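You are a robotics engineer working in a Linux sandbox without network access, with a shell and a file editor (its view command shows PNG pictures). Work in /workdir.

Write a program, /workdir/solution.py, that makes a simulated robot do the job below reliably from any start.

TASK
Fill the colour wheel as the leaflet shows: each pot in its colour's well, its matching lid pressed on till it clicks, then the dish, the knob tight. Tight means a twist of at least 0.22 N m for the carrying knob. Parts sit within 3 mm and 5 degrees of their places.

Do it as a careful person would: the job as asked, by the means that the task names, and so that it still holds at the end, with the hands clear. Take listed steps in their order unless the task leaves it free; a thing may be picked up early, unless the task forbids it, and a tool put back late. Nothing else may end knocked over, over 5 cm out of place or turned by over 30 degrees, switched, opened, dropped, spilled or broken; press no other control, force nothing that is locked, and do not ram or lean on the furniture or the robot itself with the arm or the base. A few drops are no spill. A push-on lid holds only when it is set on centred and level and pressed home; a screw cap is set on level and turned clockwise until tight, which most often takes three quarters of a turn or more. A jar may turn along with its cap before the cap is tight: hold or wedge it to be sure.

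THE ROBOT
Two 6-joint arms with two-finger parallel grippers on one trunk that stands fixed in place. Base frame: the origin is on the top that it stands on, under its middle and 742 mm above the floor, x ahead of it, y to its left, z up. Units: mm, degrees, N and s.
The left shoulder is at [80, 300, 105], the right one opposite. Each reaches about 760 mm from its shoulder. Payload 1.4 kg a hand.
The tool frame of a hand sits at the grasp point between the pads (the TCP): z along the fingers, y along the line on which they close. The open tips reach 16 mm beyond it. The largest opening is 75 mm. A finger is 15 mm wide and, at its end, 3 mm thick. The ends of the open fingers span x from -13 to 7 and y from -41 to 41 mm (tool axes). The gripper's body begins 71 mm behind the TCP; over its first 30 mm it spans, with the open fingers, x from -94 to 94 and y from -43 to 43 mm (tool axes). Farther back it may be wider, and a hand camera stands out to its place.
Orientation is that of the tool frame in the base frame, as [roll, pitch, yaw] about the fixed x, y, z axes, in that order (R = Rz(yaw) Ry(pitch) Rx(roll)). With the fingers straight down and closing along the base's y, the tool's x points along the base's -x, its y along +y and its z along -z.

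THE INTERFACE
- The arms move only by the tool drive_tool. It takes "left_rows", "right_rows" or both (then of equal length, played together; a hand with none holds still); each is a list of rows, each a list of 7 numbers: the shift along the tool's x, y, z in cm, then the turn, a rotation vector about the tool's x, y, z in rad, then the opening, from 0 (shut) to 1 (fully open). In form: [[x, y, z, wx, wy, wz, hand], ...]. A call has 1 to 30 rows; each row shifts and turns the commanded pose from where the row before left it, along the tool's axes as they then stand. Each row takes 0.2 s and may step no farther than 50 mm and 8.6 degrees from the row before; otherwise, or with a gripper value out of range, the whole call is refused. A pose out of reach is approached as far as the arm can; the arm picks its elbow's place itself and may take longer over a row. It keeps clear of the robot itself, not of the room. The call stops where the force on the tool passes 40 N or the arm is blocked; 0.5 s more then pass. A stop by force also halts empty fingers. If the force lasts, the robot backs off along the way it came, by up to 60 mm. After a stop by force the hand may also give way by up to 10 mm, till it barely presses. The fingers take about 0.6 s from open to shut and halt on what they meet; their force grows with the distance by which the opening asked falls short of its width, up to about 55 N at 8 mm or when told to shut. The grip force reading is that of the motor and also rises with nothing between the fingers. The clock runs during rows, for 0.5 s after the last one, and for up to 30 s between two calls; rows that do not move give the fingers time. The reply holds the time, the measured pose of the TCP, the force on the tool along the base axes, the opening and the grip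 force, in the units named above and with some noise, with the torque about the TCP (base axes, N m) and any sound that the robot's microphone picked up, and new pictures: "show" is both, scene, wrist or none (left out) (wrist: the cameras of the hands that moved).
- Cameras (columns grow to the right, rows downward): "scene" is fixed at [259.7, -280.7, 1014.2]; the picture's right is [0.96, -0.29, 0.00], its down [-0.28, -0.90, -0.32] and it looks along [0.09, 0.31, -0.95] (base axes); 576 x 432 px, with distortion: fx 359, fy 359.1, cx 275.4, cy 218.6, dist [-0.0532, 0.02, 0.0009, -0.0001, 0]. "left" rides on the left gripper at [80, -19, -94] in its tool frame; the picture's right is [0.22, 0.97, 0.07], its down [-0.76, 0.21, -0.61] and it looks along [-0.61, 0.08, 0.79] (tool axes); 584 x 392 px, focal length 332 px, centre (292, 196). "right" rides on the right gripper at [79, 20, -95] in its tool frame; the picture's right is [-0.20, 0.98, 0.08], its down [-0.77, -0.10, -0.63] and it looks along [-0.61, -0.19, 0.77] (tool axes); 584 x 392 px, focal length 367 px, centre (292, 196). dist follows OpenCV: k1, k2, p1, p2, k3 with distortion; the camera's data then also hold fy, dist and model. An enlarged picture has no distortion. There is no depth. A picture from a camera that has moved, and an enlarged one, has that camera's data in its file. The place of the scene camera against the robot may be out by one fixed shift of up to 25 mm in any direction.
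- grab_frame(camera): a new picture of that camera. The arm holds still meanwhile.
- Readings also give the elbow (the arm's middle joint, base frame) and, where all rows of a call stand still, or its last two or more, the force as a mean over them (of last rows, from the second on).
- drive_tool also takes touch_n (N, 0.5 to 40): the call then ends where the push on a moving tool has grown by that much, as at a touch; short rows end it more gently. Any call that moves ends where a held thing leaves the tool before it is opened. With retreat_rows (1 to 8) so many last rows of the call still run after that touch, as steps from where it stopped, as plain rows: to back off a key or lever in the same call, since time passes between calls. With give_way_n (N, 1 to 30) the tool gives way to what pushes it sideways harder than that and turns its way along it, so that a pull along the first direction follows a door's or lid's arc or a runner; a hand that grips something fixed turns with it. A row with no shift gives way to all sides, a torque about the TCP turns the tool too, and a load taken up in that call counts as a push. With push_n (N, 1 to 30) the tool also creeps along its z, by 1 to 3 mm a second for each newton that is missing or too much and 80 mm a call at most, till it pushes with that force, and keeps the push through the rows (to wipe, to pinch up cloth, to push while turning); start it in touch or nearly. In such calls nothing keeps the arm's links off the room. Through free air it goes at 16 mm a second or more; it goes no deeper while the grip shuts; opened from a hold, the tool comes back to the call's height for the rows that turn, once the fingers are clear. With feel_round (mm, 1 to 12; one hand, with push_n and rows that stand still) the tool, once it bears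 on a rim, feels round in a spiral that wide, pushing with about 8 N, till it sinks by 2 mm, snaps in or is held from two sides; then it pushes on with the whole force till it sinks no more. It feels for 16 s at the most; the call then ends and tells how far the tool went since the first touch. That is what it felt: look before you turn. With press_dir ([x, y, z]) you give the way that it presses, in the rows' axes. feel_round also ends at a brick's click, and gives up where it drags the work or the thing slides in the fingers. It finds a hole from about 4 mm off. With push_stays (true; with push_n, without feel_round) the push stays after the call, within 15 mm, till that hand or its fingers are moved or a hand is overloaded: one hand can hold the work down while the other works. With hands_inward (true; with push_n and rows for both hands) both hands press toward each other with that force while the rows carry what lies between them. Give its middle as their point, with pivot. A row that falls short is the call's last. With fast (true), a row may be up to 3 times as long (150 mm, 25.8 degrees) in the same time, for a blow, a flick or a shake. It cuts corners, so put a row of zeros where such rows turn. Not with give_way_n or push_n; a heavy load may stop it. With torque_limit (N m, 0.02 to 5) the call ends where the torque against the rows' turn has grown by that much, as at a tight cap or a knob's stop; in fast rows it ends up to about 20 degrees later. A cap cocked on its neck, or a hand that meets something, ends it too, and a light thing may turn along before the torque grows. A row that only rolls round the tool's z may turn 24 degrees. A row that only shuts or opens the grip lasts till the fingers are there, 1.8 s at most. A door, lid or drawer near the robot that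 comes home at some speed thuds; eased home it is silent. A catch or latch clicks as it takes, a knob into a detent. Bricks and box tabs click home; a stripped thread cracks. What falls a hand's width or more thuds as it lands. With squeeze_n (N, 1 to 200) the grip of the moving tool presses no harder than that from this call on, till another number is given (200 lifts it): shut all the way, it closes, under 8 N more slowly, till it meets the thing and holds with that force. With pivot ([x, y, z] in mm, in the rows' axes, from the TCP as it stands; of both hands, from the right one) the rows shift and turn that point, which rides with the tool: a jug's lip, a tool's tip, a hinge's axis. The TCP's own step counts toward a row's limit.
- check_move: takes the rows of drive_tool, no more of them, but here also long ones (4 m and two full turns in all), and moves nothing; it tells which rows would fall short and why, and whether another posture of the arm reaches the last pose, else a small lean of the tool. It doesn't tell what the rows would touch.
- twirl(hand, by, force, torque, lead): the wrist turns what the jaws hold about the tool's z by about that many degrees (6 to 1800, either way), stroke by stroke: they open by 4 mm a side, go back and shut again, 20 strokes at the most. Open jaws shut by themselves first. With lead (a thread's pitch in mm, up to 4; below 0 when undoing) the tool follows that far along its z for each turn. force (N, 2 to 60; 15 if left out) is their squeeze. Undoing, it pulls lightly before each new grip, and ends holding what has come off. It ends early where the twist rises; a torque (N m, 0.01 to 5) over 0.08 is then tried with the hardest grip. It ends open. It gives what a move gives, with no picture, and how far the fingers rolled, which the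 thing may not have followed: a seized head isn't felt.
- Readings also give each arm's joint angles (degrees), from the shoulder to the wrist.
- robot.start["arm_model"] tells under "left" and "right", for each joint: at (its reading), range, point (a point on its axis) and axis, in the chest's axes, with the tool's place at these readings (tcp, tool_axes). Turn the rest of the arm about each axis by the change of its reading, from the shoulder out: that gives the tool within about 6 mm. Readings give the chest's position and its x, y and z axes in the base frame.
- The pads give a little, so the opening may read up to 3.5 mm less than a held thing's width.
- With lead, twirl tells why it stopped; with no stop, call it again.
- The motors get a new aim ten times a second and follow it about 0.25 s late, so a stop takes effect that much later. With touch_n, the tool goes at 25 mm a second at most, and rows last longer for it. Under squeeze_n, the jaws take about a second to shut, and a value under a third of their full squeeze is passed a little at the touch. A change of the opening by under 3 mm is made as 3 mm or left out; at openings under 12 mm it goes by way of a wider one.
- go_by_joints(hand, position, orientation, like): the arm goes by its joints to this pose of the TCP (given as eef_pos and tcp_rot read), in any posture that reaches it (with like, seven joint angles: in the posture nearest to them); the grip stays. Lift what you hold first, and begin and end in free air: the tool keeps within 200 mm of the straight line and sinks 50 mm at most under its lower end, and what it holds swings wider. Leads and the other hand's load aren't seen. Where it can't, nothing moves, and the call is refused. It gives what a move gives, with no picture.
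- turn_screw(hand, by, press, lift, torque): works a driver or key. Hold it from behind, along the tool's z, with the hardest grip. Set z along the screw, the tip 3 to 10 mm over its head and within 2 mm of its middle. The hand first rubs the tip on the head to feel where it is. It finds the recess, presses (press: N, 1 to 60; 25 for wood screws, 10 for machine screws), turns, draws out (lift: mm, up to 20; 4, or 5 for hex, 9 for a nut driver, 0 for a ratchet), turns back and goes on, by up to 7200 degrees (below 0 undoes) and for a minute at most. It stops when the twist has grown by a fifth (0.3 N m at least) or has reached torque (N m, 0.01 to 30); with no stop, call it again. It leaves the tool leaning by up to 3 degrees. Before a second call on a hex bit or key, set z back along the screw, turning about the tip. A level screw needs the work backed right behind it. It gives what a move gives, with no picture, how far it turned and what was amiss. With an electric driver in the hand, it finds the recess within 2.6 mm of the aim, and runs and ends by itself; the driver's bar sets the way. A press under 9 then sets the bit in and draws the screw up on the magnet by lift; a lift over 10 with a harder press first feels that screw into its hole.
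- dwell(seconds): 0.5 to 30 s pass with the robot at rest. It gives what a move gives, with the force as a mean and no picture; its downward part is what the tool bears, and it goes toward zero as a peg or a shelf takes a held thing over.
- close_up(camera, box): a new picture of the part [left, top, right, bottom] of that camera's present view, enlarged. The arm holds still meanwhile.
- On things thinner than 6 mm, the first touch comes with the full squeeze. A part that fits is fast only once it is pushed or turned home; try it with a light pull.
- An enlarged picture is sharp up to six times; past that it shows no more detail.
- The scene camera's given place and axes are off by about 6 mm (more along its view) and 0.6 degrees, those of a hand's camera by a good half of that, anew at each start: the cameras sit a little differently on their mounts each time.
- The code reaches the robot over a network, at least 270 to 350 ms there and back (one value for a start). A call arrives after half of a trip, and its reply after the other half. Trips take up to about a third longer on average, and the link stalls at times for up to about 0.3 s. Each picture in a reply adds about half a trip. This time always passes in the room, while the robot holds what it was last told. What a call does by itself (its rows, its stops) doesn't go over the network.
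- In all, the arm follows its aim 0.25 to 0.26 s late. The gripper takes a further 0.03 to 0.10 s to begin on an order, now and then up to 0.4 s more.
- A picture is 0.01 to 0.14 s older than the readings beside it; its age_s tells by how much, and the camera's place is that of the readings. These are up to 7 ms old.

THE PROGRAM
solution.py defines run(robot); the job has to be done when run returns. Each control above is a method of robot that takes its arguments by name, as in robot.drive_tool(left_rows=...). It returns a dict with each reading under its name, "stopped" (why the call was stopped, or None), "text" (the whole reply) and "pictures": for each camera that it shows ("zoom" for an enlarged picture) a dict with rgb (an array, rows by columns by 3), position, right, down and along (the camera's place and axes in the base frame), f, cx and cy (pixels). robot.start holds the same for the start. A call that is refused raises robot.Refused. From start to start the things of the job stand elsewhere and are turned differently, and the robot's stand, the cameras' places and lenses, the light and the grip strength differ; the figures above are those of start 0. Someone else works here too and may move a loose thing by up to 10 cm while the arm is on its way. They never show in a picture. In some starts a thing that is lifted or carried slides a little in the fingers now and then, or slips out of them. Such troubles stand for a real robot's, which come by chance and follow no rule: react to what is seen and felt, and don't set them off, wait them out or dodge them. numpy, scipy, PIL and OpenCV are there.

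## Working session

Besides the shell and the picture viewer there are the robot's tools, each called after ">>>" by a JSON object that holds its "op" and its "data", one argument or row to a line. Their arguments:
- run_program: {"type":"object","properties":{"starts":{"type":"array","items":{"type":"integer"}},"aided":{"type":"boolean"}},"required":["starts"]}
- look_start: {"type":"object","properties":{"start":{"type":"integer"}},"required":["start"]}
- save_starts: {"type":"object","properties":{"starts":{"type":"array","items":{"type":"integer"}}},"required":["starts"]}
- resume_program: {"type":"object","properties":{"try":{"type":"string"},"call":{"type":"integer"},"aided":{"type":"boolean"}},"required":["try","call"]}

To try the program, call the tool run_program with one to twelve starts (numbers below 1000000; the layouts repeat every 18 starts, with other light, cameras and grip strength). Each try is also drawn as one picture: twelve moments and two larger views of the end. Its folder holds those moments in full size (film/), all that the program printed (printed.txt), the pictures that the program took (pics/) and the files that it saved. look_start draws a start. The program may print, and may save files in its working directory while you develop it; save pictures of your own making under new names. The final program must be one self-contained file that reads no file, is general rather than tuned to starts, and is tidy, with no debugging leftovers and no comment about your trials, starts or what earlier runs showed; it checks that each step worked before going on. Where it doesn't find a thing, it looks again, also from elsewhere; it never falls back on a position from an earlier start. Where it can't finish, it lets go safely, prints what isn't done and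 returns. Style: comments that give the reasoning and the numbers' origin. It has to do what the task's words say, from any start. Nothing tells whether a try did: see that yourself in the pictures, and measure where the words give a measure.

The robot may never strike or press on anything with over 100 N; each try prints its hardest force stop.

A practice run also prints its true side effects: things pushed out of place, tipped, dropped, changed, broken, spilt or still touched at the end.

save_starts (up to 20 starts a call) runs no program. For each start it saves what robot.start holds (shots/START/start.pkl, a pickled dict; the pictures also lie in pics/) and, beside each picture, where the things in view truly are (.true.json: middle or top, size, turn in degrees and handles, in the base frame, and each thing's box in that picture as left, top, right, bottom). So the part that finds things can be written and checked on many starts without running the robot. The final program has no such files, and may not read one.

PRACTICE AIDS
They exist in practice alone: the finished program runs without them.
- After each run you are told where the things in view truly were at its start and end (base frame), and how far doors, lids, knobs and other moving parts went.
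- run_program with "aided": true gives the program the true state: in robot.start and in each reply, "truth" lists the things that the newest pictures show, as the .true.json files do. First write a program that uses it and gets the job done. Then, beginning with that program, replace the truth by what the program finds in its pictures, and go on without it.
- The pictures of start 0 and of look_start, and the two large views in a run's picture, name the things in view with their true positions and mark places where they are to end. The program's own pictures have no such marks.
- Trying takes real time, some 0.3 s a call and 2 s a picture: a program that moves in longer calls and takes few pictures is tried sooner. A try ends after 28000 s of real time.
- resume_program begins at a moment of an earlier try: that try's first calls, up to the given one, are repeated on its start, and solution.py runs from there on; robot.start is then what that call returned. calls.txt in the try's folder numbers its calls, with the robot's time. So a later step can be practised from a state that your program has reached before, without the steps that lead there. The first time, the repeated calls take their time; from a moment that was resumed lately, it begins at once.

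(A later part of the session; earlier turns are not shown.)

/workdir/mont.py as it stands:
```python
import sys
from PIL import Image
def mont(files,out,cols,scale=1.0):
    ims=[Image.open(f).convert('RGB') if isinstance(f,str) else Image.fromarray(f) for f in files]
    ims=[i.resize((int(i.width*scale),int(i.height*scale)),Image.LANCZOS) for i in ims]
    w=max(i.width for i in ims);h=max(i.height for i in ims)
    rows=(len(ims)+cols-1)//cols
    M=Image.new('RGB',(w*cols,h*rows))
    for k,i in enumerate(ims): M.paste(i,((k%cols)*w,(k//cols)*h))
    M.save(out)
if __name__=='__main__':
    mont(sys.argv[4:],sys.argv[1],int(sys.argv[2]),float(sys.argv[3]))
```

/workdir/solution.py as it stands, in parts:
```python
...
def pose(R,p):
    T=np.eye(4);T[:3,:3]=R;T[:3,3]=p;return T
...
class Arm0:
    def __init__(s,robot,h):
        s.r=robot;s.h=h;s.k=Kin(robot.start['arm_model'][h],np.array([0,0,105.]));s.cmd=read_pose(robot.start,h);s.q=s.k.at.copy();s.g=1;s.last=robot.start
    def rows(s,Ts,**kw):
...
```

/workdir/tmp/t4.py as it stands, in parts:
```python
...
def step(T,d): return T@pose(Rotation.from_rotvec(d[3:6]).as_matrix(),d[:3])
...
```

```bash
cd /workdir
cat > src/a_geometry.py <<'E'
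import cv2
import numpy as np
from scipy.ndimage import gaussian_filter1d, maximum_filter1d
from scipy.optimize import least_squares
from scipy.spatial.transform import Rotation

# ---------------------------------------------------------------------------
# Geometry. Lengths are in mm, angles in degrees, poses are 4 x 4 matrices.
# ---------------------------------------------------------------------------

X, Y, Z = np.eye(3)


class Trouble(Exception):
    """A step did not work; the caller may look again and have another go."""


def norm(v):
    return np.linalg.norm(v, axis=-1)


def unit(v):
    return v / np.maximum(norm(v), 1e-9)[..., None]


def turn(axis, degrees=1.0):
    """Pose(s) turned about an axis, whose length multiplies the angle(s)."""
    vectors = np.radians(np.asarray(degrees, float))[..., None] * axis
    T = np.zeros(vectors.shape[:-1] + (4, 4))
    T[..., :3, :3] = Rotation.from_rotvec(vectors.reshape(-1, 3)).as_matrix().reshape(vectors.shape + (3,))
    T[..., 3, 3] = 1
    return T


def shift(v):
    v = np.asarray(v, float)
    T = np.tile(np.eye(4), v.shape[:-1] + (1, 1))
    T[..., :3, 3] = v
    return T


def inv(T):
    return np.linalg.inv(T)


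def apply(T, points):
    """Points carried by one pose, or a list of points by each of many poses."""
    origin = T[:3, 3] if T.ndim == 2 else T[..., None, :3, 3]
    return np.asarray(points, float) @ np.swapaxes(T[..., :3, :3], -1, -2) + origin


def turn_vector(T):
    return Rotation.from_matrix(T[:3, :3]).as_rotvec(degrees=True)


def nudge(T, step):
    """T shifted by step[:3] and turned about its own origin by step[3:], in the outer axes."""
    moved = turn(step[3:]) @ T
    moved[:3, 3] = T[:3, 3] + step[:3]
    return moved


def gap(A, B):
    """The step that nudges A onto B."""
    return np.r_[B[:3, 3] - A[:3, 3], turn_vector(B @ inv(A))]


def angle(a, b):
    return np.degrees(np.arccos(np.clip((unit(a) * unit(b)).sum(-1), -1, 1)))


def heading(v):
    return np.degrees(np.arctan2(v[..., 1], v[..., 0]))


def spoke(degrees):
    """Level unit vector(s) at these headings."""
    t = np.radians(degrees)
    return np.stack([np.cos(t), np.sin(t), 0 * t], -1)


def standing(origin, axis=Z):
    """The pose of a round thing with this axis."""
    return shift(origin) @ turn(unit(np.cross(Z, axis) + 1e-7 * X), angle(Z, axis))


# ---------------------------------------------------------------------------
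# Kinematics. The link lengths are those of robot.start["arm_model"]. A posture is
# (swing, shoulder, elbow, wrist pitch, wrist side, roll).
# ---------------------------------------------------------------------------

SHOULDER = np.array([20.0, 0, 105])
UPPER_ARM = 264.0
FOREARM = np.array([245.0, 0, 60])
WRIST = 74.0
HAND = np.array([44.0, 0, 166.3])
DOWN = turn(Y, 180)
# The joints' ranges less 3 degrees; the elbow stays off its stretched position at 14 degrees.
JOINT_LOW = np.array([-140, -80, 26, -85, -80, -115])
JOINT_HIGH = np.array([140, 112, 170, 85, 80, 115])


def links(q):
    """Poses of shoulder, elbow, wrist, hand root and TCP against the arm's foot."""
    swing, lift, bend, pitch, side, roll = np.moveaxis(np.asarray(q, float), -1, 0)
    shoulder = turn(Z, swing) @ shift(SHOULDER) @ turn(Y, lift)
    elbow = shoulder @ shift(UPPER_ARM * Z) @ turn(Y, bend - 90)
    wrist = elbow @ shift(FOREARM) @ turn(Y, pitch - 90)
    root = wrist @ shift(-WRIST * Z) @ turn(X, side) @ turn(Z, roll) @ DOWN
    return shoulder, elbow, wrist, root, root @ shift(HAND)


def forward(q):
    return links(q)[-1]


def backward(T):
    """Posture(s) for TCP pose(s); a pose too far away comes out with the elbow stretched."""
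    root = T[..., :3, 3] - T[..., :3, :3] @ HAND
    swing = heading(root)
    M = turn(Z, -swing) @ T @ DOWN
    lean = np.arctan2(M[..., 0, 2], M[..., 2, 2])
    side = -np.arcsin(np.clip(M[..., 1, 2], -1, 1))
    roll = np.arctan2(M[..., 1, 0], M[..., 1, 1])
    out = norm(root[..., :2]) - SHOULDER[0] + WRIST * np.sin(lean)
    up = root[..., 2] - SHOULDER[2] + WRIST * np.cos(lean)
    fore = norm(FOREARM)
    fold = np.arccos(np.clip((out**2 + up**2 - UPPER_ARM**2 - fore**2) / (2 * UPPER_ARM * fore), -1, 1))
    lift = np.arctan2(out, up) - np.arctan2(fore * np.sin(fold), UPPER_ARM + fore * np.cos(fold))
    bend = fold + np.arctan2(FOREARM[2], FOREARM[0])
    rest = np.degrees([lift, bend, lean + np.pi - lift - bend, side, roll])
    return np.stack([swing, *rest], -1)


def leeway(q):
    """Degrees to the nearest joint limit; below 0 the posture is out of reach."""
    return np.minimum(q - JOINT_LOW, JOINT_HIGH - q).min(-1)

E
cat > src/dev.py <<'E'

import pickle, traceback, builtins, time
class Log:
    def __init__(s,robot): s.r=robot;s.start=robot.start;s.Refused=robot.Refused;s.log=[];s.n=0;s.add('start',{},robot.start);s.t=0
    def add(s,n,k,r):
        r=dict(r);r['pictures']={c:{**p,'rgb':cv2.imencode('.png',p['rgb'])[1]} for c,p in r.get('pictures',{}).items()};r['call']=s.n
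        s.t=r.get('time_s',getattr(s,'t',0) if 't' in s.__dict__ else 0)
        s.log.append((n,k,r))
    def __getattr__(s,n):
        def f(**k):
            s.n+=1;r=getattr(s.r,n)(**k);s.add(n,k,r);return r
        return f
    def note(s,k,v): s.log.append(('note',k,v))
    def save(s): pickle.dump(s.log,open('log.pkl','wb'))
np.set_printoptions(precision=1,suppress=True,linewidth=200)
_job=run
def note(*a):
    with open('notes.txt','a') as f: print(f'[{LOG.n} {LOG.t:.0f}s]',*[round(float(x),2) if isinstance(x,(float,np.floating)) else x for x in a],file=f)
def keep(k,v): LOG.note(k,v)
def run(robot):
    global LOG
    LOG=Log(robot)
    try: _job(LOG)
    except Exception: note(traceback.format_exc());print('CRASH',traceback.format_exc()[-300:])
    finally: note('cpu',time.process_time());LOG.save()
E
cat > exp/e4.py <<'E'
def read_pose(r,h):
    T=shift(r[h+'_eef_pos']);T[:3,:3]=Rotation.from_euler('xyz',r[h+'_tcp_rot'],degrees=True).as_matrix();return T
def campose(p):
    U,_,V=np.linalg.svd(np.c_[p['right'],p['down'],p['along']]);T=shift(p['position']);T[:3,:3]=U@V;return T
def proj(p,P):
    y=apply(inv(campose(p)),P);return y[...,:2]/y[...,2:]*p['f']+[p['cx'],p['cy']]
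class A:
    def __init__(s,robot,h):
        s.r=robot;s.h=h;s.foot=shift([60,300 if h=='left' else -300,0]);s.q=backward(inv(s.foot)@read_pose(robot.start,h));s.g=1
        s.X=inv(read_pose(robot.start,h))@campose(robot.start['pictures'][h])
    def go(s,q,**kw):
        q=np.array(q,float);n=int(max((abs(q-s.q)*[2,2,1.5,1,1,1]).sum()/7,2))+1
        Q=s.q+(q-s.q)*((1-np.cos(np.linspace(0,np.pi,n+1)))/2*.5+.5*np.linspace(0,1,n+1))[:,None];T=forward(np.r_[Q,[q],[q]]);D=inv(T[:-1])@T[1:]
        rows=[[*map(float,d[:3,3]/10),*map(float,np.radians(turn_vector(d))),s.g] for d in D];s.q=q
        for i in range(0,len(rows),30): r=s.r.drive_tool(**{s.h+'_rows':rows[i:i+30]},**(kw if i+30>=len(rows) else {}))
        e=gap(s.foot@forward(q),read_pose(r,s.h));note(s.h,q,(s.foot@forward(q))[:3,3],e,r['stopped'],[l for l in r['text'].split('\n') if 'reach' in l])
        return r
    def view(s,P,yaw,pitch,dist):
        az=heading(P-s.foot[:3,3])
        for extra in range(0,60,3):
            R=turn(Z,az)@turn(Y,-extra)@turn(Z,yaw)@turn(Y,-pitch)@DOWN
            T=shift(P-apply(R@s.X,unit(np.array([0,-.27,1]))*dist))@R;q=backward(inv(s.foot)@T)
            if leeway(q)>0: return s.go(q,show='wrist')
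        note('no view')
def zoom(robot,cam,p,P):
    u=proj(p,P);h,w=p['rgb'].shape[:2];a=np.clip(u.min(0),0,[w-9,h-9]);b=np.clip(u.max(0),9,[w,h])
    return robot.close_up(camera=cam,box=[int(x) for x in (*a,*b)])
HUES=np.array([352,22,47,115,172,228,275,328.])
def findwheel(p):
    xs=np.arange(150,800,4.);ys=np.arange(-300,400,4.);a,b=np.meshgrid(xs,ys);u=proj(p,np.stack([a,b,0*a+35],-1)).astype('f4')
    h=cv2.cvtColor(cv2.remap(p['rgb'],u[...,0],u[...,1],1).astype('f4')/255,cv2.COLOR_RGB2HSV);H=(np.clip((h[...,1:2]-.25)/.2,0,1)*spoke(h[...,0])[...,:2]).astype('f4')
    a,b=np.meshgrid(*[np.arange(-108,109,4.)]*2);best=(0,)
    for yaw in range(-30,30,3):
        t=(yaw-np.degrees(np.arctan2(b,a)));k=np.round(t/45).astype(int);r=np.hypot(a,b);d=np.radians(t-45*k)
        m=(r>25)&(r<107)&(np.hypot(r*np.cos(d)-81,r*np.sin(d))>21);T=m[...,None]*spoke(HUES[k%8])[...,:2];T-=m[...,None]*T[m].mean(0)
        S=cv2.matchTemplate(H,T.astype('f4'),cv2.TM_CCORR)/m.sum();j,i=np.unravel_index(S.argmax(),S.shape);best=max(best,(S.max(),xs[i+27],ys[j+27],yaw))
    return shift([best[1],best[2],35])@turn(Z,best[3])
def run(robot):
    arms=[A(robot,h) for h in('left','right')];sc=robot.start['pictures']['scene'];PARK=[0,-55,135,60,0,0]
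    for a in arms: a.go(a.q+[0,-12,0,0,0,0]);a.go(PARK)
    p=zoom(robot,'scene',sc,[[x,y,10] for x in(100,750) for y in(-500,560)])['pictures']['zoom'];W=findwheel(p);note(W)
    zoom(robot,'scene',sc,apply(W,spoke(np.arange(0,360,30))*135))
    for sg in(1,-1): zoom(robot,'scene',sc,apply(W,[[x,y*sg,-15] for x in(-240,220) for y in(0,460)]))
    for a,sg in zip(arms,(1,-1)):
        P=W[:3,3]
        for v in((0,5,270),(80*sg,-15,250),(35*sg,25,250),(-35*sg,25,250),(-80*sg,-15,250)): a.view(P,*v)
        a.view(apply(W,[-190,sg*90,-25]),0,0,270)
        a.view(apply(W,[-150,sg*300,-25]),0,-10,270)
        a.view(apply(W,[70,sg*270,-25]),0,10,290)
        if FING:
            a.view(apply(W,[260,0,60]),0,35,260)
            for g in(1,.4):
                a.g=g;r=a.go(a.q,show='wrist');T=read_pose(r,a.h)
                zoom(robot,a.h,r['pictures'][a.h],apply(T,[[5,y,z] for y in(-48,48) for z in(30,-20)]))
            a.g=1
        a.go(PARK)
FING=True
E
cat src/a_geometry.py exp/e4.py src/dev.py > solution.py
```

```text
(no output)
```

>>> {"op": "run_program", "data": {
  "starts": [4,5]
}}

```text
start 4: the program ran to its end; ended at 192 s after 47 calls; force stops 0; side effects: none; picture: runs/009_start4/film.png
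truly, at the start (base frame, mm): red paint pot middle [401.0, 325.0, 21.0], turned 160.0 degrees; orange paint pot middle [279.0, 341.0, 21.0], turned -91.0 degrees; yellow paint pot middle [520.0, 40.0, 21.0], turned 82.0 degrees; green paint pot middle [158.0, 300.0, 15.0], turned -24.0 degrees; teal paint pot middle [313.0, 259.0, 21.0], turned -118.0 degrees; blue paint pot middle [525.0, 258.0, 21.0], turned 8.0 degrees; purple paint pot middle [233.0, 508.0, 11.0], turned -173.0 degrees; pink paint pot middle [386.0, 507.0, 9.0], turned 62.0 degrees; mixing dish middle [518.0, -128.0, 15.0], turned 111.0 degrees; red pot lid middle [207.0, 188.0, 9.0], turned -45.0 degrees; orange pot lid middle [226.0, -283.0, 3.0], turned 97.0 degrees; yellow pot lid middle [365.0, -60.0, 9.0], turned -162.0 degrees; green pot lid middle [367.0, -212.0, 9.0], turned -80.0 degrees; teal pot lid middle [228.0, 27.0, 9.0], turned 35.0 degrees; blue pot lid middle [214.0, 128.0, 9.0], turned 149.0 degrees; purple pot lid middle [262.0, -123.0, 9.0], turned -80.0 degrees
truly, at the end (base frame, mm): red paint pot middle [401.0, 325.0, 21.0], turned 160.0 degrees; yellow paint pot middle [520.0, 40.0, 21.0], turned 82.0 degrees; green paint pot middle [158.0, 300.0, 15.0], turned -24.0 degrees; teal paint pot middle [313.0, 259.0, 21.0], turned -118.0 degrees; blue paint pot middle [525.0, 258.0, 21.0], turned 8.0 degrees; purple paint pot middle [233.0, 508.0, 11.0], turned -173.0 degrees; pink paint pot middle [386.0, 507.0, 9.0], turned 62.0 degrees; mixing dish middle [518.0, -128.0, 15.0], turned 111.0 degrees; red pot lid middle [207.0, 188.0, 9.0], turned -45.0 degrees; orange pot lid middle [226.0, -283.0, 3.0], turned 97.0 degrees; yellow pot lid middle [365.0, -60.0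, 9.0], turned -162.0 degrees; green pot lid middle [367.0, -212.0, 9.0], turned -80.0 degrees; teal pot lid middle [228.0, 27.0, 9.0], turned 35.0 degrees; blue pot lid middle [214.0, 128.0, 9.0], turned 149.0 degrees; purple pot lid middle [262.0, -123.0, 9.0], turned -80.0 degrees; pink pot lid middle [354.0, -122.0, 9.0], turned -69.0 degrees

start 5: the program ran to its end; ended at 188 s after 46 calls; force stops 0; side effects: none; picture: runs/009_start5/film.png
truly, at the start (base frame, mm): red paint pot middle [343.0, 375.0, 29.0], turned 134.0 degrees; orange paint pot middle [230.0, -54.0, 18.0], turned -92.0 degrees; yellow paint pot middle [366.0, 308.0, 29.0], turned -131.0 degrees; green paint pot middle [491.0, 314.0, 29.0], turned 58.0 degrees; teal paint pot middle [493.0, 370.0, 29.0], turned 17.0 degrees; blue paint pot middle [628.0, 262.0, 29.0], turned 101.0 degrees; purple paint pot middle [278.0, 167.0, 29.0], turned 43.0 degrees; pink paint pot middle [401.0, 205.0, 29.0], turned -167.0 degrees; mixing dish middle [465.0, -192.0, 22.0], turned 126.0 degrees; red pot lid middle [356.0, -188.0, 17.0], turned 172.0 degrees; orange pot lid middle [279.0, -375.0, 13.0], turned -169.0 degrees; yellow pot lid middle [286.0, -252.0, 17.0], turned -20.0 degrees; green pot lid middle [344.0, -257.0, 17.0], turned 37.0 degrees; teal pot lid middle [292.0, -112.0, 17.0], turned 130.0 degrees; blue pot lid middle [527.0, -336.0, 17.0], turned -38.0 degrees; purple pot lid middle [445.0, -301.0, 17.0], turned -9.0 degrees
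truly, at the end (base frame, mm): red paint pot middle [343.0, 375.0, 29.0], turned 134.0 degrees; yellow paint pot middle [366.0, 308.0, 29.0], turned -131.0 degrees; green paint pot middle [491.0, 314.0, 29.0], turned 58.0 degrees; teal paint pot middle [493.0, 370.0, 29.0], turned 17.0 degrees; blue paint pot middle [628.0, 262.0, 29.0], turned 101.0 degrees; purple paint pot middle [278.0, 167.0, 29.0], turned 43.0 degrees; pink paint pot middle [401.0, 205.0, 29.0], turned -167.0 degrees; mixing dish middle [465.0, -192.0, 22.0], turned 126.0 degrees; red pot lid middle [356.0, -188.0, 17.0], turned 172.0 degrees; orange pot lid middle [279.0, -375.0, 13.0], turned -169.0 degrees; yellow pot lid middle [286.0, -252.0, 17.0], turned -20.0 degrees; green pot lid middle [344.0, -257.0, 17.0], turned 37.0 degrees; blue pot lid middle [527.0, -336.0, 17.0], turned -38.0 degrees; purple pot lid middle [445.0, -301.0, 17.0], turned -9.0 degrees; carrying knob middle [245.0, 89.0, 16.0], turned -88.0 degrees; wheel base middle [450.0, 11.0, 59.0], turned -93.0 degrees
```

```bash
cd /workdir; cut -c1-170 runs/009_start4/notes.txt | sed -n '1,22p'; python3 mont.py tmp/a.png 4 0.8 $(ls runs/009_start4/pics/*.png | sed -n '4,19p')
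```

```text
[1 2s] left [-0.3 12.8 72.8 82.  -0.5  0.6] [386.5 296.4 197.2] [ 0.9  1.2 -1.2 -0.1  0.1  0.3] None []
[3 11s] left [  0. -55. 135.  60.   0.   0.] [215.4 300.  145.7] [-0.3  0.   0.9 -0.1  0.8  0.1] None []
[4 13s] right [ 0.3 12.8 73.  82.   0.5 -0.7] [ 386.5 -296.5  196.3] [ 1.5 -0.5 -2.1 -0.   0.3 -0.1] None []
[6 23s] right [  0. -55. 135.  60.   0.   0.] [ 215.4 -300.   145.7] [-1.3 -0.4  1.5  0.1  0.8 -0.3] None []
[7 23s] [[  1.   -0.1   0.  374. ]
 [  0.1   1.    0.  104. ]
 [  0.    0.    1.   35. ]
 [  0.    0.    0.    1. ]]
[12 36s] left [-30.   14.7  75.8  81.6  -0.3  -2. ] [339.5 139.5 174.3] [ 1.1 -1.5  1.2 -0.4 -0.   0.2] None []
[13 41s] left [-15.9  20.2  76.3  84.5 -15.1  63. ] [362.7 129.6 160.6] [ 0.5 -0.3  0.7  0.3 -0.2 -0.4] None []
[15 50s] left [-41.7  -2.5 103.5  60.7  17.3  42. ] [302.1 112.7 141.4] [-1.4 -0.8  0.6 -0.4  1.   0.4] None []
[16 56s] left [-18.8   1.7  99.2  61.8 -18.3 -45.3] [357.6 174.5 141.4] [2.6 0.8 1.3 0.4 0.1 0.5] None []
[18 65s] left [-47.   21.4  74.2  82.2  15.9 -64.1] [363.4  97.2 163.1] [ 1.2 -1.2  0.7 -0.6  0.4  0.4] None []
[20 74s] left [-43.6 -22.4 115.6  83.8  -0.2  -4. ] [160.3 208.  153. ] [ 2.9  0.5  3.1  0.1 -0.1 -0.7] None []
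[21 80s] left [ 37.6 -28.  118.7  84.3  -0.4  -4.6] [152.9 374.5 151.7] [ 1.6  1.   2.6  0.3  0.3 -0.4] None []
[22 87s] left [14.7  7.2 87.2 75.7 -0.4 -2. ] [350.2 376.7 163.9] [-0.8 -0.2  1.7 -0.   0.5 -0.4] None []
[23 93s] left [-14.8  32.3  51.5  61.2  -0.9  -1.3] [542.6 170.4 192.4] [-0.7  1.   0.6  0.2  0.6 -0.1] None []
[24 95s] left [-14.8  32.3  51.5  61.2  -0.9  -1.3] [542.6 170.4 192.4] [-0.7  1.   0.6  0.2  0.6 -0.1] None []
[26 98s] left [-14.8  32.3  51.5  61.2  -0.9  -1.3] [542.6 170.4 192.4] [ 0.1  1.3 -0.1  0.2  0.6 -0.1] None []
[29 110s] left [  0. -55. 135.  60.   0.   0.] [215.4 300.  145.7] [-0.6  0.7  1.9  0.   0.9 -0.2] None []
[32 126s] right [50.7 33.2 51.5 78.4  0.4  1.3] [332.6  33.8 165.9] [ 2.5  0.8  2.4  0.5  0.3 -0.4] None []
[33 130s] right [ 40.2  36.8  52.7  78.5  17.6 -67.6] [347.6  59.7 159.5] [ 3.3 -1.3  1.6 -0.4 -0.4  0.5] None []
```

View /workdir/tmp/a.png

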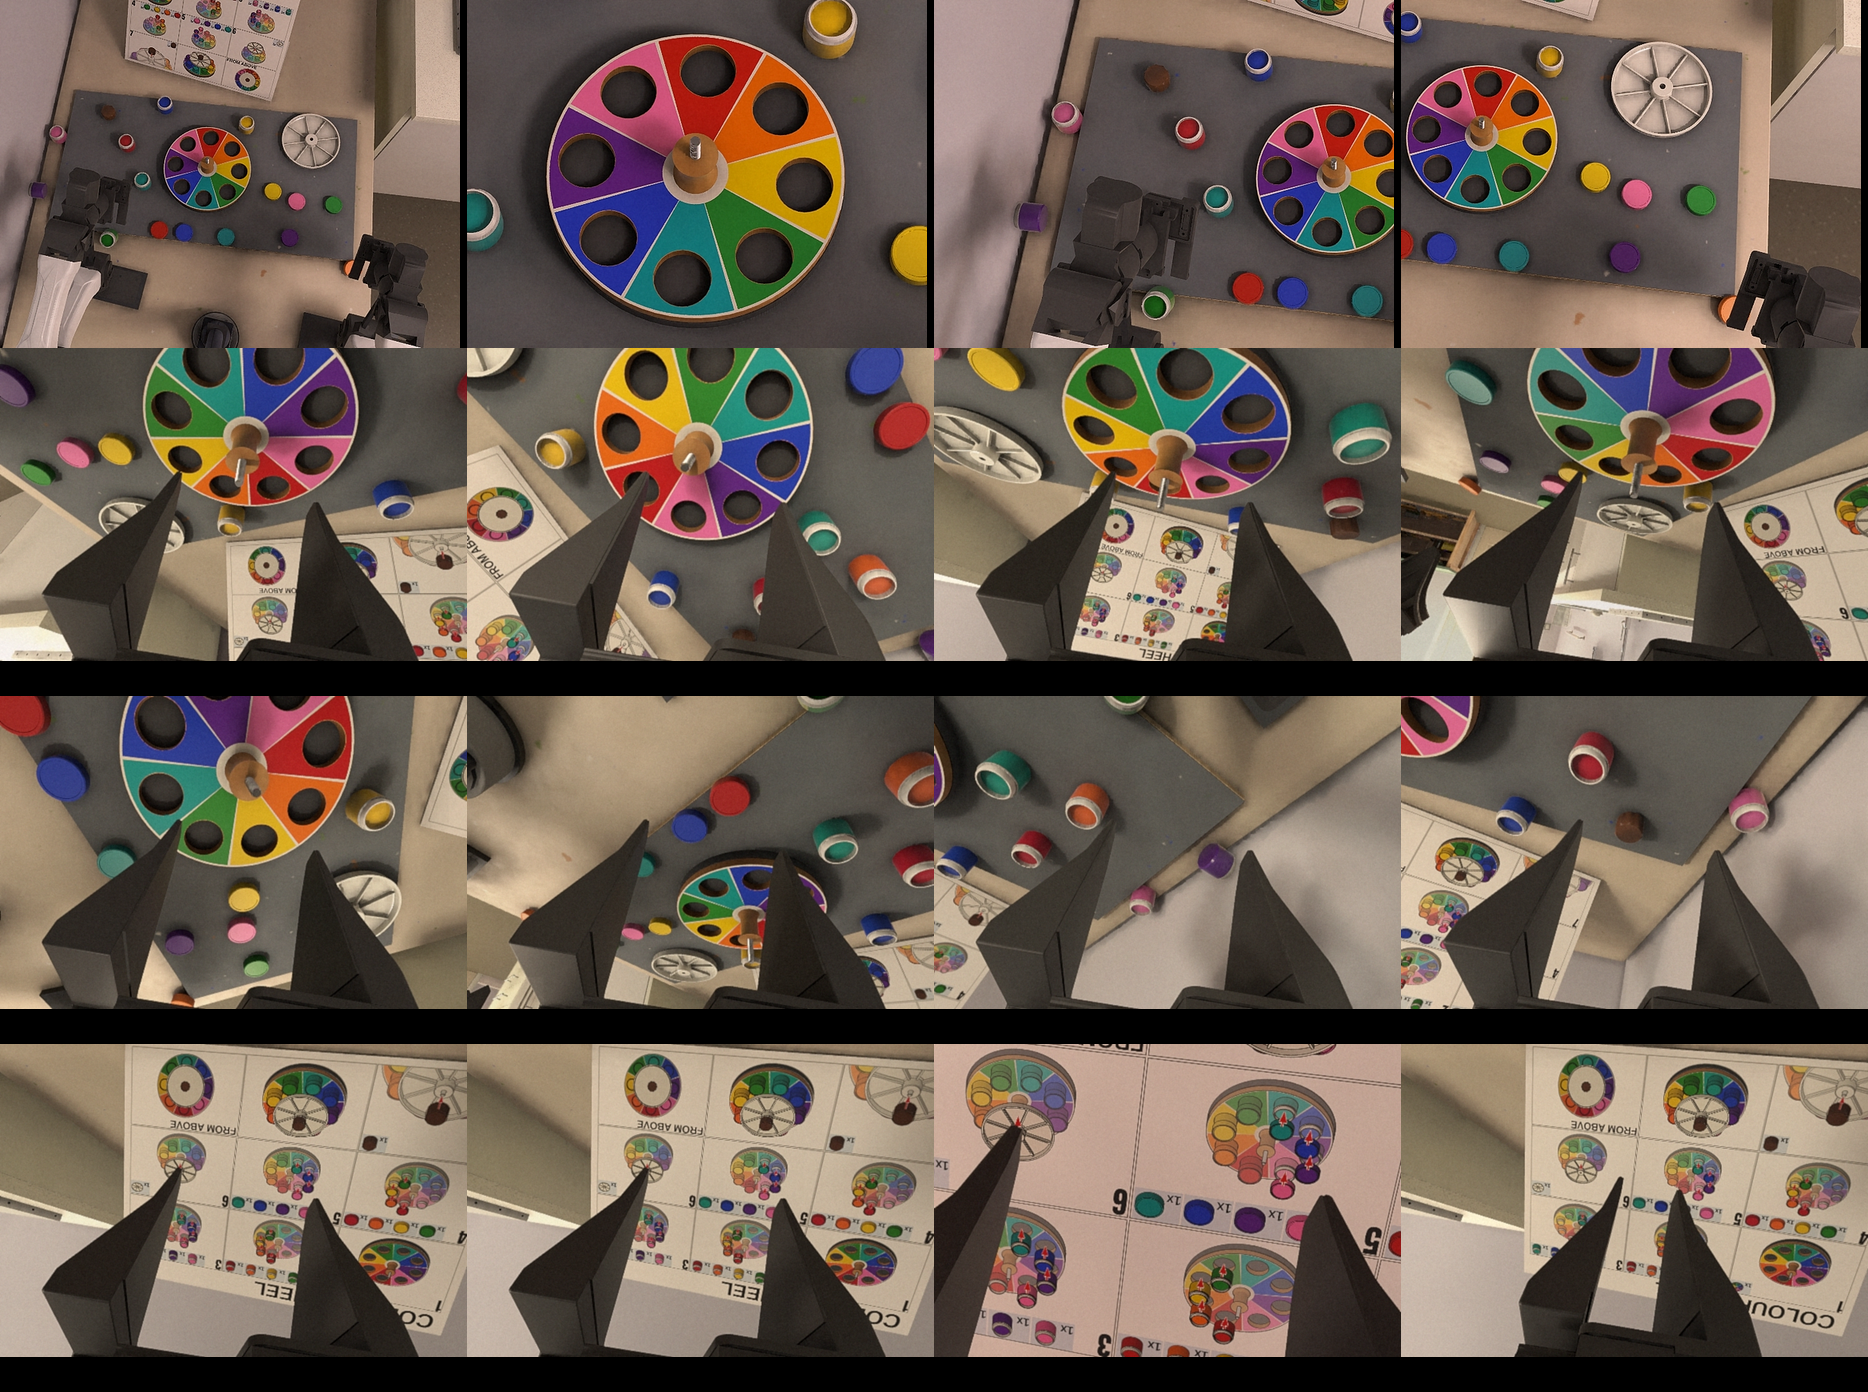

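```bash
cd /workdir
python3 -c "
import sys;sys.path[:0]=['src']
from a_geometry import *
np.set_printoptions(precision=0,suppress=True)
for q in ([0,-55,135,60,0,0],[0,-55,110,80,0,0],[0,-45,95,80,0,0],[0,-50,90,80,0,0]):
    L=links(q);print(q,[l[[0,2],3] for l in L],apply(L[-1],[84,0,-106])[[0,2]])
"; sed -i 's/PARK=\[0,-55,135,60,0,0\]/PARK=[0,-48,95,75,0,0]/; s/\.sum()\/7,2/.sum()\/10,abs(q-s.q)[[0,4,5]].sum()\/6+abs((q-s.q)[1:4].sum())\/7,2/; s/\[0,-.27,1\]/[0,-.17,1]/' exp/e4.py; cat src/a_geometry.py exp/e4.py src/dev.py > solution.py
```

```text
[0, -55, 135, 60, 0, 0] [array([ 20., 105.]), array([-196.,  256.]), array([ 35., 358.]), array([ 82., 301.]), array([155., 146.])] [ 23. 173.]
[0, -55, 110, 80, 0, 0] [array([ 20., 105.]), array([-196.,  256.]), array([-30., 446.]), array([ 22., 394.]), array([109., 245.])] [-26. 261.]
[0, -45, 95, 80, 0, 0] [array([ 20., 105.]), array([-167.,  292.]), array([-18., 495.]), array([ 39., 448.]), array([138., 307.])] [  3. 311.]
[0, -50, 90, 80, 0, 0] [array([ 20., 105.]), array([-182.,  275.]), array([-71., 501.]), array([ -7., 464.]), array([115., 343.])] [-18. 323.]
```

>>> {"op": "run_program", "data": {
  "starts": [0,1,2,3,6,7,8,9]
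}}

```text
start 0: the program ran to its end; ended at 143 s after 39 calls; force stops 0; side effects: none; picture: runs/010_start0/film.png
truly, at the start (base frame, mm): red paint pot middle [316.0, 421.0, 28.0], turned 111.0 degrees; orange paint pot middle [560.0, -34.0, 28.0], turned 131.0 degrees; yellow paint pot middle [565.0, 414.0, 28.0], turned -124.0 degrees; green paint pot middle [234.0, 264.0, 23.0], turned -141.0 degrees; teal paint pot middle [381.0, 430.0, 28.0], turned 18.0 degrees; blue paint pot middle [400.0, 296.0, 28.0], turned 40.0 degrees; purple paint pot middle [206.0, 370.0, 22.0], turned -53.0 degrees; pink paint pot middle [285.0, 99.0, 28.0], turned -50.0 degrees; mixing dish middle [593.0, -210.0, 21.0], turned 144.0 degrees; red pot lid middle [414.0, -213.0, 16.0], turned 38.0 degrees; orange pot lid middle [444.0, -40.0, 16.0], turned 129.0 degrees; yellow pot lid middle [329.0, -128.0, 16.0], turned 14.0 degrees; green pot lid middle [364.0, -244.0, 16.0], turned 16.0 degrees; teal pot lid middle [507.0, -45.0, 16.0], turned -4.0 degrees; blue pot lid middle [617.0, -39.0, 16.0], turned 156.0 degrees; purple pot lid middle [413.0, -116.0, 16.0], turned 138.0 degrees
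truly, at the end (base frame, mm): red paint pot middle [316.0, 421.0, 28.0], turned 111.0 degrees; orange paint pot middle [560.0, -34.0, 28.0], turned 131.0 degrees; yellow paint pot middle [565.0, 414.0, 28.0], turned -124.0 degrees; green paint pot middle [234.0, 264.0, 23.0], turned -141.0 degrees; teal paint pot middle [381.0, 430.0, 28.0], turned 18.0 degrees; blue paint pot middle [400.0, 296.0, 28.0], turned 40.0 degrees; purple paint pot middle [206.0, 370.0, 22.0], turned -53.0 degrees; pink paint pot middle [285.0, 99.0, 28.0], turned -50.0 degrees; mixing dish middle [593.0, -210.0, 21.0], turned 144.0 degrees; red pot lid middle [414.0, -213.0, 16.0], turned 38.0 degrees; orange pot lid middle [444.0, -40.0, 16.0], turned 129.0 degrees; yellow pot lid middle [329.0, -128.0, 16.0], turned 14.0 degrees; green pot lid middle [364.0, -244.0, 16.0], turned 16.0 degrees; teal pot lid middle [507.0, -45.0, 16.0], turned -4.0 degrees; blue pot lid middle [617.0, -39.0, 16.0], turned 156.0 degrees; purple pot lid middle [413.0, -116.0, 16.0], turned 138.0 degrees

start 1: the program ran to its end; ended at 141 s after 39 calls; force stops 0; side effects: none; picture: runs/010_start1/film.png
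truly, at the start (base frame, mm): red paint pot middle [589.0, 294.0, 25.0], turned 54.0 degrees; orange paint pot middle [366.0, 316.0, 25.0], turned 150.0 degrees; yellow paint pot middle [515.0, 188.0, 25.0], turned 130.0 degrees; green paint pot middle [576.0, -270.0, 25.0], turned 75.0 degrees; teal paint pot middle [400.0, 237.0, 25.0], turned 177.0 degrees; blue paint pot middle [402.0, 119.0, 25.0], turned 139.0 degrees; purple paint pot middle [586.0, 228.0, 25.0], turned -68.0 degrees; pink paint pot middle [622.0, 3.0, 25.0], turned -45.0 degrees; mixing dish middle [489.0, -364.0, 18.0], turned -143.0 degrees; red pot lid middle [397.0, -268.0, 13.0], turned 177.0 degrees; orange pot lid middle [193.0, -327.0, 8.0], turned 163.0 degrees; yellow pot lid middle [306.0, 22.0, 13.0], turned 124.0 degrees; green pot lid middle [374.0, -342.0, 13.0], turned -173.0 degrees; teal pot lid middle [255.0, -154.0, 13.0], turned 112.0 degrees; blue pot lid middle [464.0, -247.0, 13.0], turned 27.0 degrees; purple pot lid middle [217.0, -412.0, 13.0], turned 4.0 degrees
truly, at the end (base frame, mm): red paint pot middle [589.0, 294.0, 25.0], turned 54.0 degrees; orange paint pot middle [366.0, 316.0, 25.0], turned 150.0 degrees; yellow paint pot middle [515.0, 188.0, 25.0], turned 130.0 degrees; green paint pot middle [576.0, -270.0, 25.0], turned 75.0 degrees; teal paint pot middle [400.0, 237.0, 25.0], turned 177.0 degrees; blue paint pot middle [402.0, 119.0, 25.0], turned 139.0 degrees; purple paint pot middle [586.0, 228.0, 25.0], turned -68.0 degrees; pink paint pot middle [622.0, 3.0, 25.0], turned -45.0 degrees; mixing dish middle [489.0, -364.0, 18.0], turned -143.0 degrees; red pot lid middle [397.0, -268.0, 13.0], turned 177.0 degrees; orange pot lid middle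 [193.0, -327.0, 8.0], turned 163.0 degrees; yellow pot lid middle [306.0, 22.0, 13.0], turned 124.0 degrees; green pot lid middle [374.0, -342.0, 13.0], turned -173.0 degrees; teal pot lid middle [255.0, -154.0, 13.0], turned 112.0 degrees; blue pot lid middle [464.0, -247.0, 13.0], turned 27.0 degrees; purple pot lid middle [217.0, -412.0, 13.0], turned 4.0 degrees

start 2: the program ran to its end; ended at 142 s after 38 calls; force stops 0; side effects: none; picture: runs/010_start2/film.png
truly, at the start (base frame, mm): red paint pot middle [329.0, -125.0, 24.0], turned 126.0 degrees; orange paint pot middle [200.0, 229.0, 24.0], turned 165.0 degrees; yellow paint pot middle [232.0, 375.0, 24.0], turned 127.0 degrees; green paint pot middle [247.0, 289.0, 24.0], turned 129.0 degrees; teal paint pot middle [333.0, 168.0, 24.0], turned 124.0 degrees; blue paint pot middle [425.0, 349.0, 24.0], turned 99.0 degrees; purple paint pot middle [318.0, 372.0, 24.0], turned 26.0 degrees; pink paint pot middle [498.0, 228.0, 24.0], turned 80.0 degrees; mixing dish middle [395.0, -319.0, 18.0], turned -166.0 degrees; red pot lid middle [248.0, -287.0, 12.0], turned -42.0 degrees; orange pot lid middle [493.0, -120.0, 12.0], turned 112.0 degrees; yellow pot lid middle [180.0, 1.0, 12.0], turned -178.0 degrees; green pot lid middle [189.0, -92.0, 12.0], turned 14.0 degrees; blue pot lid middle [238.0, -367.0, 12.0], turned -35.0 degrees; purple pot lid middle [159.0, 114.0, 6.0], turned -65.0 degrees; pink pot lid middle [258.0, -180.0, 12.0], turned 18.0 degrees
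truly, at the end (base frame, mm): red paint pot middle [329.0, -125.0, 24.0], turned 126.0 degrees; orange paint pot middle [200.0, 229.0, 24.0], turned 165.0 degrees; yellow paint pot middle [232.0, 375.0, 24.0], turned 127.0 degrees; green paint pot middle [247.0, 289.0, 24.0], turned 129.0 degrees; teal paint pot middle [333.0, 168.0, 24.0], turned 124.0 degrees; purple paint pot middle [318.0, 372.0, 24.0], turned 26.0 degrees; mixing dish middle [395.0, -319.0, 18.0], turned -166.0 degrees; red pot lid middle [248.0, -287.0, 12.0], turned -42.0 degrees; orange pot lid middle [493.0, -120.0, 12.0], turned 112.0 degrees; yellow pot lid middle [180.0, 1.0, 12.0], turned -178.0 degrees; green pot lid middle [189.0, -92.0, 12.0], turned 14.0 degrees; blue pot lid middle [238.0, -367.0, 12.0], turned -35.0 degrees; pink pot lid middle [258.0, -180.0, 12.0], turned 18.0 degrees; wheel base middle [353.0, 17.0, 55.0], turned -94.0 degrees

start 3: the program ran to its end; ended at 142 s after 39 calls; force stops 0; side effects: none; picture: runs/010_start3/film.png
truly, at the start (base frame, mm): orange paint pot middle [280.0, 421.0, 28.0], turned -147.0 degrees; yellow paint pot middle [288.0, 181.0, 28.0], turned 122.0 degrees; green paint pot middle [234.0, 312.0, 21.0], turned -176.0 degrees; teal paint pot middle [615.0, 302.0, 28.0], turned 2.0 degrees; blue paint pot middle [462.0, 448.0, 28.0], turned 59.0 degrees; purple paint pot middle [336.0, 140.0, 28.0], turned -19.0 degrees; pink paint pot middle [657.0, -44.0, 28.0], turned -37.0 degrees; mixing dish middle [567.0, -228.0, 21.0], turned -93.0 degrees; red pot lid middle [436.0, -236.0, 16.0], turned 29.0 degrees; orange pot lid middle [332.0, -302.0, 12.0], turned 103.0 degrees; yellow pot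 lid middle [344.0, -219.0, 16.0], turned -19.0 degrees; green pot lid middle [416.0, -135.0, 16.0], turned 144.0 degrees; teal pot lid middle [492.0, -74.0, 16.0], turned 27.0 degrees; blue pot lid middle [336.0, -136.0, 16.0], turned 128.0 degrees; purple pot lid middle [294.0, 43.0, 16.0], turned -159.0 degrees; pink pot lid middle [315.0, -59.0, 16.0], turned 100.0 degrees
truly, at the end (base frame, mm): red paint pot middle [496.0, 408.0, 28.0], turned -114.0 degrees; orange paint pot middle [280.0, 421.0, 28.0], turned -147.0 degrees; yellow paint pot middle [288.0, 181.0, 28.0], turned 122.0 degrees; green paint pot middle [234.0, 312.0, 21.0], turned -176.0 degrees; teal paint pot middle [615.0, 302.0, 28.0], turned 2.0 degrees; blue paint pot middle [462.0, 448.0, 28.0], turned 59.0 degrees; purple paint pot middle [336.0, 140.0, 28.0], turned -19.0 degrees; pink paint pot middle [657.0, -44.0, 28.0], turned -37.0 degrees; mixing dish middle [567.0, -228.0, 21.0], turned -93.0 degrees; red pot lid middle [436.0, -236.0, 16.0], turned 29.0 degrees; orange pot lid middle [332.0, -302.0, 12.0], turned 103.0 degrees; yellow pot lid middle [344.0, -219.0, 16.0], turned -19.0 degrees; green pot lid middle [416.0, -135.0, 16.0], turned 144.0 degrees; teal pot lid middle [492.0, -74.0, 16.0], turned 27.0 degrees; blue pot lid middle [336.0, -136.0, 16.0], turned 128.0 degrees; purple pot lid middle [294.0, 43.0, 16.0], turned -159.0 degrees

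start 6: the program ran to its end; ended at 135 s after 36 calls; force stops 0; side effects: none; picture: runs/010_start6/film.png
truly, at the start (base frame, mm): red paint pot middle [315.0, 363.0, 23.0], turned -23.0 degrees; orange paint pot middle [234.0, 160.0, 23.0], turned 65.0 degrees; yellow paint pot middle [466.0, -81.0, 23.0], turned 89.0 degrees; green paint pot middle [337.0, 231.0, 23.0], turned 42.0 degrees; teal paint pot middle [314.0, 160.0, 23.0], turned -59.0 degrees; blue paint pot middle [470.0, 324.0, 23.0], turned -85.0 degrees; purple paint pot middle [130.0, 87.0, 11.0], turned -173.0 degrees; pink paint pot middle [239.0, 301.0, 23.0], turned 69.0 degrees; mixing dish middle [436.0, -284.0, 16.0], turned -147.0 degrees; red pot lid middle [178.0, -23.0, 11.0], turned -89.0 degrees; orange pot lid middle [170.0, -374.0, 8.0], turned 147.0 degrees; yellow pot lid middle [271.0, -337.0, 11.0], turned -101.0 degrees; green pot lid middle [350.0, -153.0, 11.0], turned 56.0 degrees; teal pot lid middle [269.0, -197.0, 11.0], turned 177.0 degrees; blue pot lid middle [239.0, -143.0, 11.0], turned -65.0 degrees; purple pot lid middle [185.0, -254.0, 11.0], turned -150.0 degrees
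truly, at the end (base frame, mm): orange paint pot middle [234.0, 160.0, 23.0], turned 65.0 degrees; yellow paint pot middle [466.0, -81.0, 23.0], turned 89.0 degrees; blue paint pot middle [470.0, 324.0, 23.0], turned -85.0 degrees; purple paint pot middle [130.0, 87.0, 11.0], turned -173.0 degrees; mixing dish middle [436.0, -284.0, 16.0], turned -147.0 degrees; red pot lid middle [178.0, -23.0, 11.0], turned -89.0 degrees; orange pot lid middle [170.0, -374.0, 8.0], turned 147.0 degrees; yellow pot lid middle [271.0, -337.0, 11.0], turned -101.0 degrees; green pot lid middle [350.0, -153.0, 11.0], turned 56.0 degrees; teal pot lid middle [269.0, -197.0, 11.0], turned 177.0 degrees; blue pot lid middle [239.0, -143.0, 11.0], turned -65.0 degrees; purple pot lid middle [185.0, -254.0, 11.0], turned -150.0 degrees; pink pot lid middle [166.0, -103.0, 11.0], turned 58.0 degrees; carrying knob middle [478.0, 182.0, 18.0], turned 5.0 degrees; wheel base middle [338.0, 10.0, 55.0], turned -90.0 degrees

start 7: the program ran to its end; ended at 143 s after 39 calls; force stops 0; side effects: none; picture: runs/010_start7/film.png
truly, at the start (base frame, mm): red paint pot middle [235.0, 420.0, 20.0], turned 94.0 degrees; orange paint pot middle [203.0, 201.0, 14.0], turned -102.0 degrees; yellow paint pot middle [520.0, -96.0, 20.0], turned -17.0 degrees; green paint pot middle [404.0, 262.0, 20.0], turned 148.0 degrees; teal paint pot middle [293.0, 495.0, 8.0], turned -109.0 degrees; blue paint pot middle [532.0, 402.0, 20.0], turned -135.0 degrees; purple paint pot middle [582.0, 75.0, 20.0], turned 63.0 degrees; pink paint pot middle [555.0, 288.0, 20.0], turned 119.0 degrees; mixing dish middle [555.0, -195.0, 14.0], turned 78.0 degrees; red pot lid middle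 [268.0, 28.0, 8.0], turned -28.0 degrees; orange pot lid middle [351.0, -300.0, -3.0], turned 139.0 degrees; yellow pot lid middle [337.0, -219.0, 8.0], turned -62.0 degrees; green pot lid middle [401.0, -163.0, 8.0], turned 115.0 degrees; teal pot lid middle [244.0, 119.0, 8.0], turned 32.0 degrees; blue pot lid middle [302.0, -147.0, 8.0], turned -77.0 degrees; purple pot lid middle [307.0, -72.0, 8.0], turned 0.0 degrees
truly, at the end (base frame, mm): red paint pot middle [235.0, 420.0, 20.0], turned 94.0 degrees; orange paint pot middle [203.0, 201.0, 14.0], turned -102.0 degrees; yellow paint pot middle [520.0, -96.0, 20.0], turned -17.0 degrees; green paint pot middle [404.0, 262.0, 20.0], turned 148.0 degrees; teal paint pot middle [293.0, 495.0, 8.0], turned -109.0 degrees; blue paint pot middle [532.0, 402.0, 20.0], turned -135.0 degrees; purple paint pot middle [582.0, 75.0, 20.0], turned 63.0 degrees; pink paint pot middle [555.0, 288.0, 20.0], turned 119.0 degrees; mixing dish middle [555.0, -195.0, 14.0], turned 78.0 degrees; red pot lid middle [268.0, 28.0, 8.0], turned -28.0 degrees; orange pot lid middle [351.0, -300.0, -3.0], turned 139.0 degrees; yellow pot lid middle [337.0, -219.0, 8.0], turned -62.0 degrees; green pot lid middle [401.0, -163.0, 8.0], turned 115.0 degrees; teal pot lid middle [244.0, 119.0, 8.0], turned 32.0 degrees; blue pot lid middle [302.0, -147.0, 8.0], turned -77.0 degrees; purple pot lid middle [307.0, -72.0, 8.0], turned 0.0 degrees

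start 8: the program ran to its end; ended at 140 s after 40 calls; force stops 0; side effects: none; picture: runs/010_start8/film.png
truly, at the start (base frame, mm): red paint pot middle [425.0, 295.0, 29.0], turned -21.0 degrees; orange paint pot middle [424.0, 191.0, 29.0], turned -132.0 degrees; yellow paint pot middle [374.0, 275.0, 29.0], turned 125.0 degrees; green paint pot middle [314.0, -100.0, 29.0], turned 18.0 degrees; teal paint pot middle [553.0, 192.0, 29.0], turned -17.0 degrees; blue paint pot middle [339.0, 108.0, 29.0], turned 45.0 degrees; purple paint pot middle [673.0, 192.0, 29.0], turned 38.0 degrees; pink paint pot middle [347.0, 171.0, 29.0], turned -27.0 degrees; mixing dish middle [490.0, -367.0, 22.0], turned -29.0 degrees; red pot lid middle [444.0, -252.0, 17.0], turned -140.0 degrees; orange pot lid middle [313.0, -407.0, 17.0], turned -24.0 degrees; yellow pot lid middle [313.0, -244.0, 17.0], turned -36.0 degrees; green pot lid middle [616.0, -213.0, 17.0], turned 24.0 degrees; teal pot lid middle [327.0, -152.0, 17.0], turned -123.0 degrees; blue pot lid middle [387.0, -247.0, 17.0], turned 161.0 degrees; purple pot lid middle [395.0, -165.0, 17.0], turned -101.0 degrees
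truly, at the end (base frame, mm): red paint pot middle [425.0, 295.0, 29.0], turned -21.0 degrees; orange paint pot middle [424.0, 191.0, 29.0], turned -132.0 degrees; yellow paint pot middle [374.0, 275.0, 29.0], turned 125.0 degrees; green paint pot middle [314.0, -100.0, 29.0], turned 18.0 degrees; teal paint pot middle [501.0, 203.0, 29.0], turned -16.0 degrees; purple paint pot middle [673.0, 192.0, 29.0], turned 38.0 degrees; pink paint pot middle [347.0, 171.0, 29.0], turned -27.0 degrees; mixing dish middle [490.0, -367.0, 22.0], turned -29.0 degrees; red pot lid middle [444.0, -252.0, 17.0], turned -140.0 degrees; orange pot lid middle [313.0, -407.0, 17.0], turned -24.0 degrees; yellow pot lid middle [313.0, -244.0, 17.0], turned -36.0 degrees; green pot lid middle [616.0, -213.0, 17.0], turned 24.0 degrees; teal pot lid middle [327.0, -152.0, 17.0], turned -123.0 degrees; blue pot lid middle [387.0, -247.0, 17.0], turned 161.0 degrees; purple pot lid middle [395.0, -165.0, 17.0], turned -101.0 degrees; pink pot lid middle [386.0, -333.0, 17.0], turned 47.0 degrees

start 9: the program ran to its end; ended at 143 s after 40 calls; force stops 0; side effects: none; picture: runs/010_start9/film.png
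truly, at the start (base frame, mm): red paint pot middle [289.0, 225.0, 25.0], turned -162.0 degrees; orange paint pot middle [256.0, 306.0, 19.0], turned 93.0 degrees; yellow paint pot middle [472.0, 206.0, 25.0], turned -123.0 degrees; green paint pot middle [593.0, 247.0, 25.0], turned -98.0 degrees; teal paint pot middle [259.0, 173.0, 20.0], turned 124.0 degrees; blue paint pot middle [437.0, -246.0, 25.0], turned 50.0 degrees; purple paint pot middle [456.0, 416.0, 19.0], turned 152.0 degrees; pink paint pot middle [416.0, 238.0, 25.0], turned -19.0 degrees; mixing dish middle [545.0, -311.0, 18.0], turned -40.0 degrees; red pot lid middle [349.0, -292.0, 13.0], turned 20.0 degrees; orange pot lid middle [292.0, -300.0, 13.0], turned 6.0 degrees; yellow pot lid middle [582.0, -106.0, 13.0], turned 56.0 degrees; green pot lid middle [271.0, -12.0, 13.0], turned -82.0 degrees; teal pot lid middle [277.0, -207.0, 13.0], turned -171.0 degrees; blue pot lid middle [278.0, 75.0, 13.0], turned -97.0 degrees; purple pot lid middle [410.0, -103.0, 13.0], turned 35.0 degrees
truly, at the end (base frame, mm): red paint pot middle [289.0, 225.0, 25.0], turned -162.0 degrees; orange paint pot middle [256.0, 306.0, 19.0], turned 93.0 degrees; yellow paint pot middle [472.0, 206.0, 25.0], turned -123.0 degrees; green paint pot middle [593.0, 247.0, 25.0], turned -98.0 degrees; teal paint pot middle [259.0, 173.0, 20.0], turned 124.0 degrees; blue paint pot middle [437.0, -246.0, 25.0], turned 50.0 degrees; purple paint pot middle [456.0, 416.0, 19.0], turned 152.0 degrees; pink paint pot middle [416.0, 238.0, 25.0], turned -19.0 degrees; mixing dish middle [545.0, -311.0, 18.0], turned -40.0 degrees; red pot lid middle [349.0, -292.0, 13.0], turned 20.0 degrees; orange pot lid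 middle [292.0, -300.0, 13.0], turned 6.0 degrees; yellow pot lid middle [582.0, -106.0, 13.0], turned 56.0 degrees; green pot lid middle [271.0, -12.0, 13.0], turned -82.0 degrees; teal pot lid middle [277.0, -207.0, 13.0], turned -171.0 degrees; blue pot lid middle [278.0, 75.0, 13.0], turned -97.0 degrees; purple pot lid middle [410.0, -103.0, 13.0], turned 35.0 degrees
```

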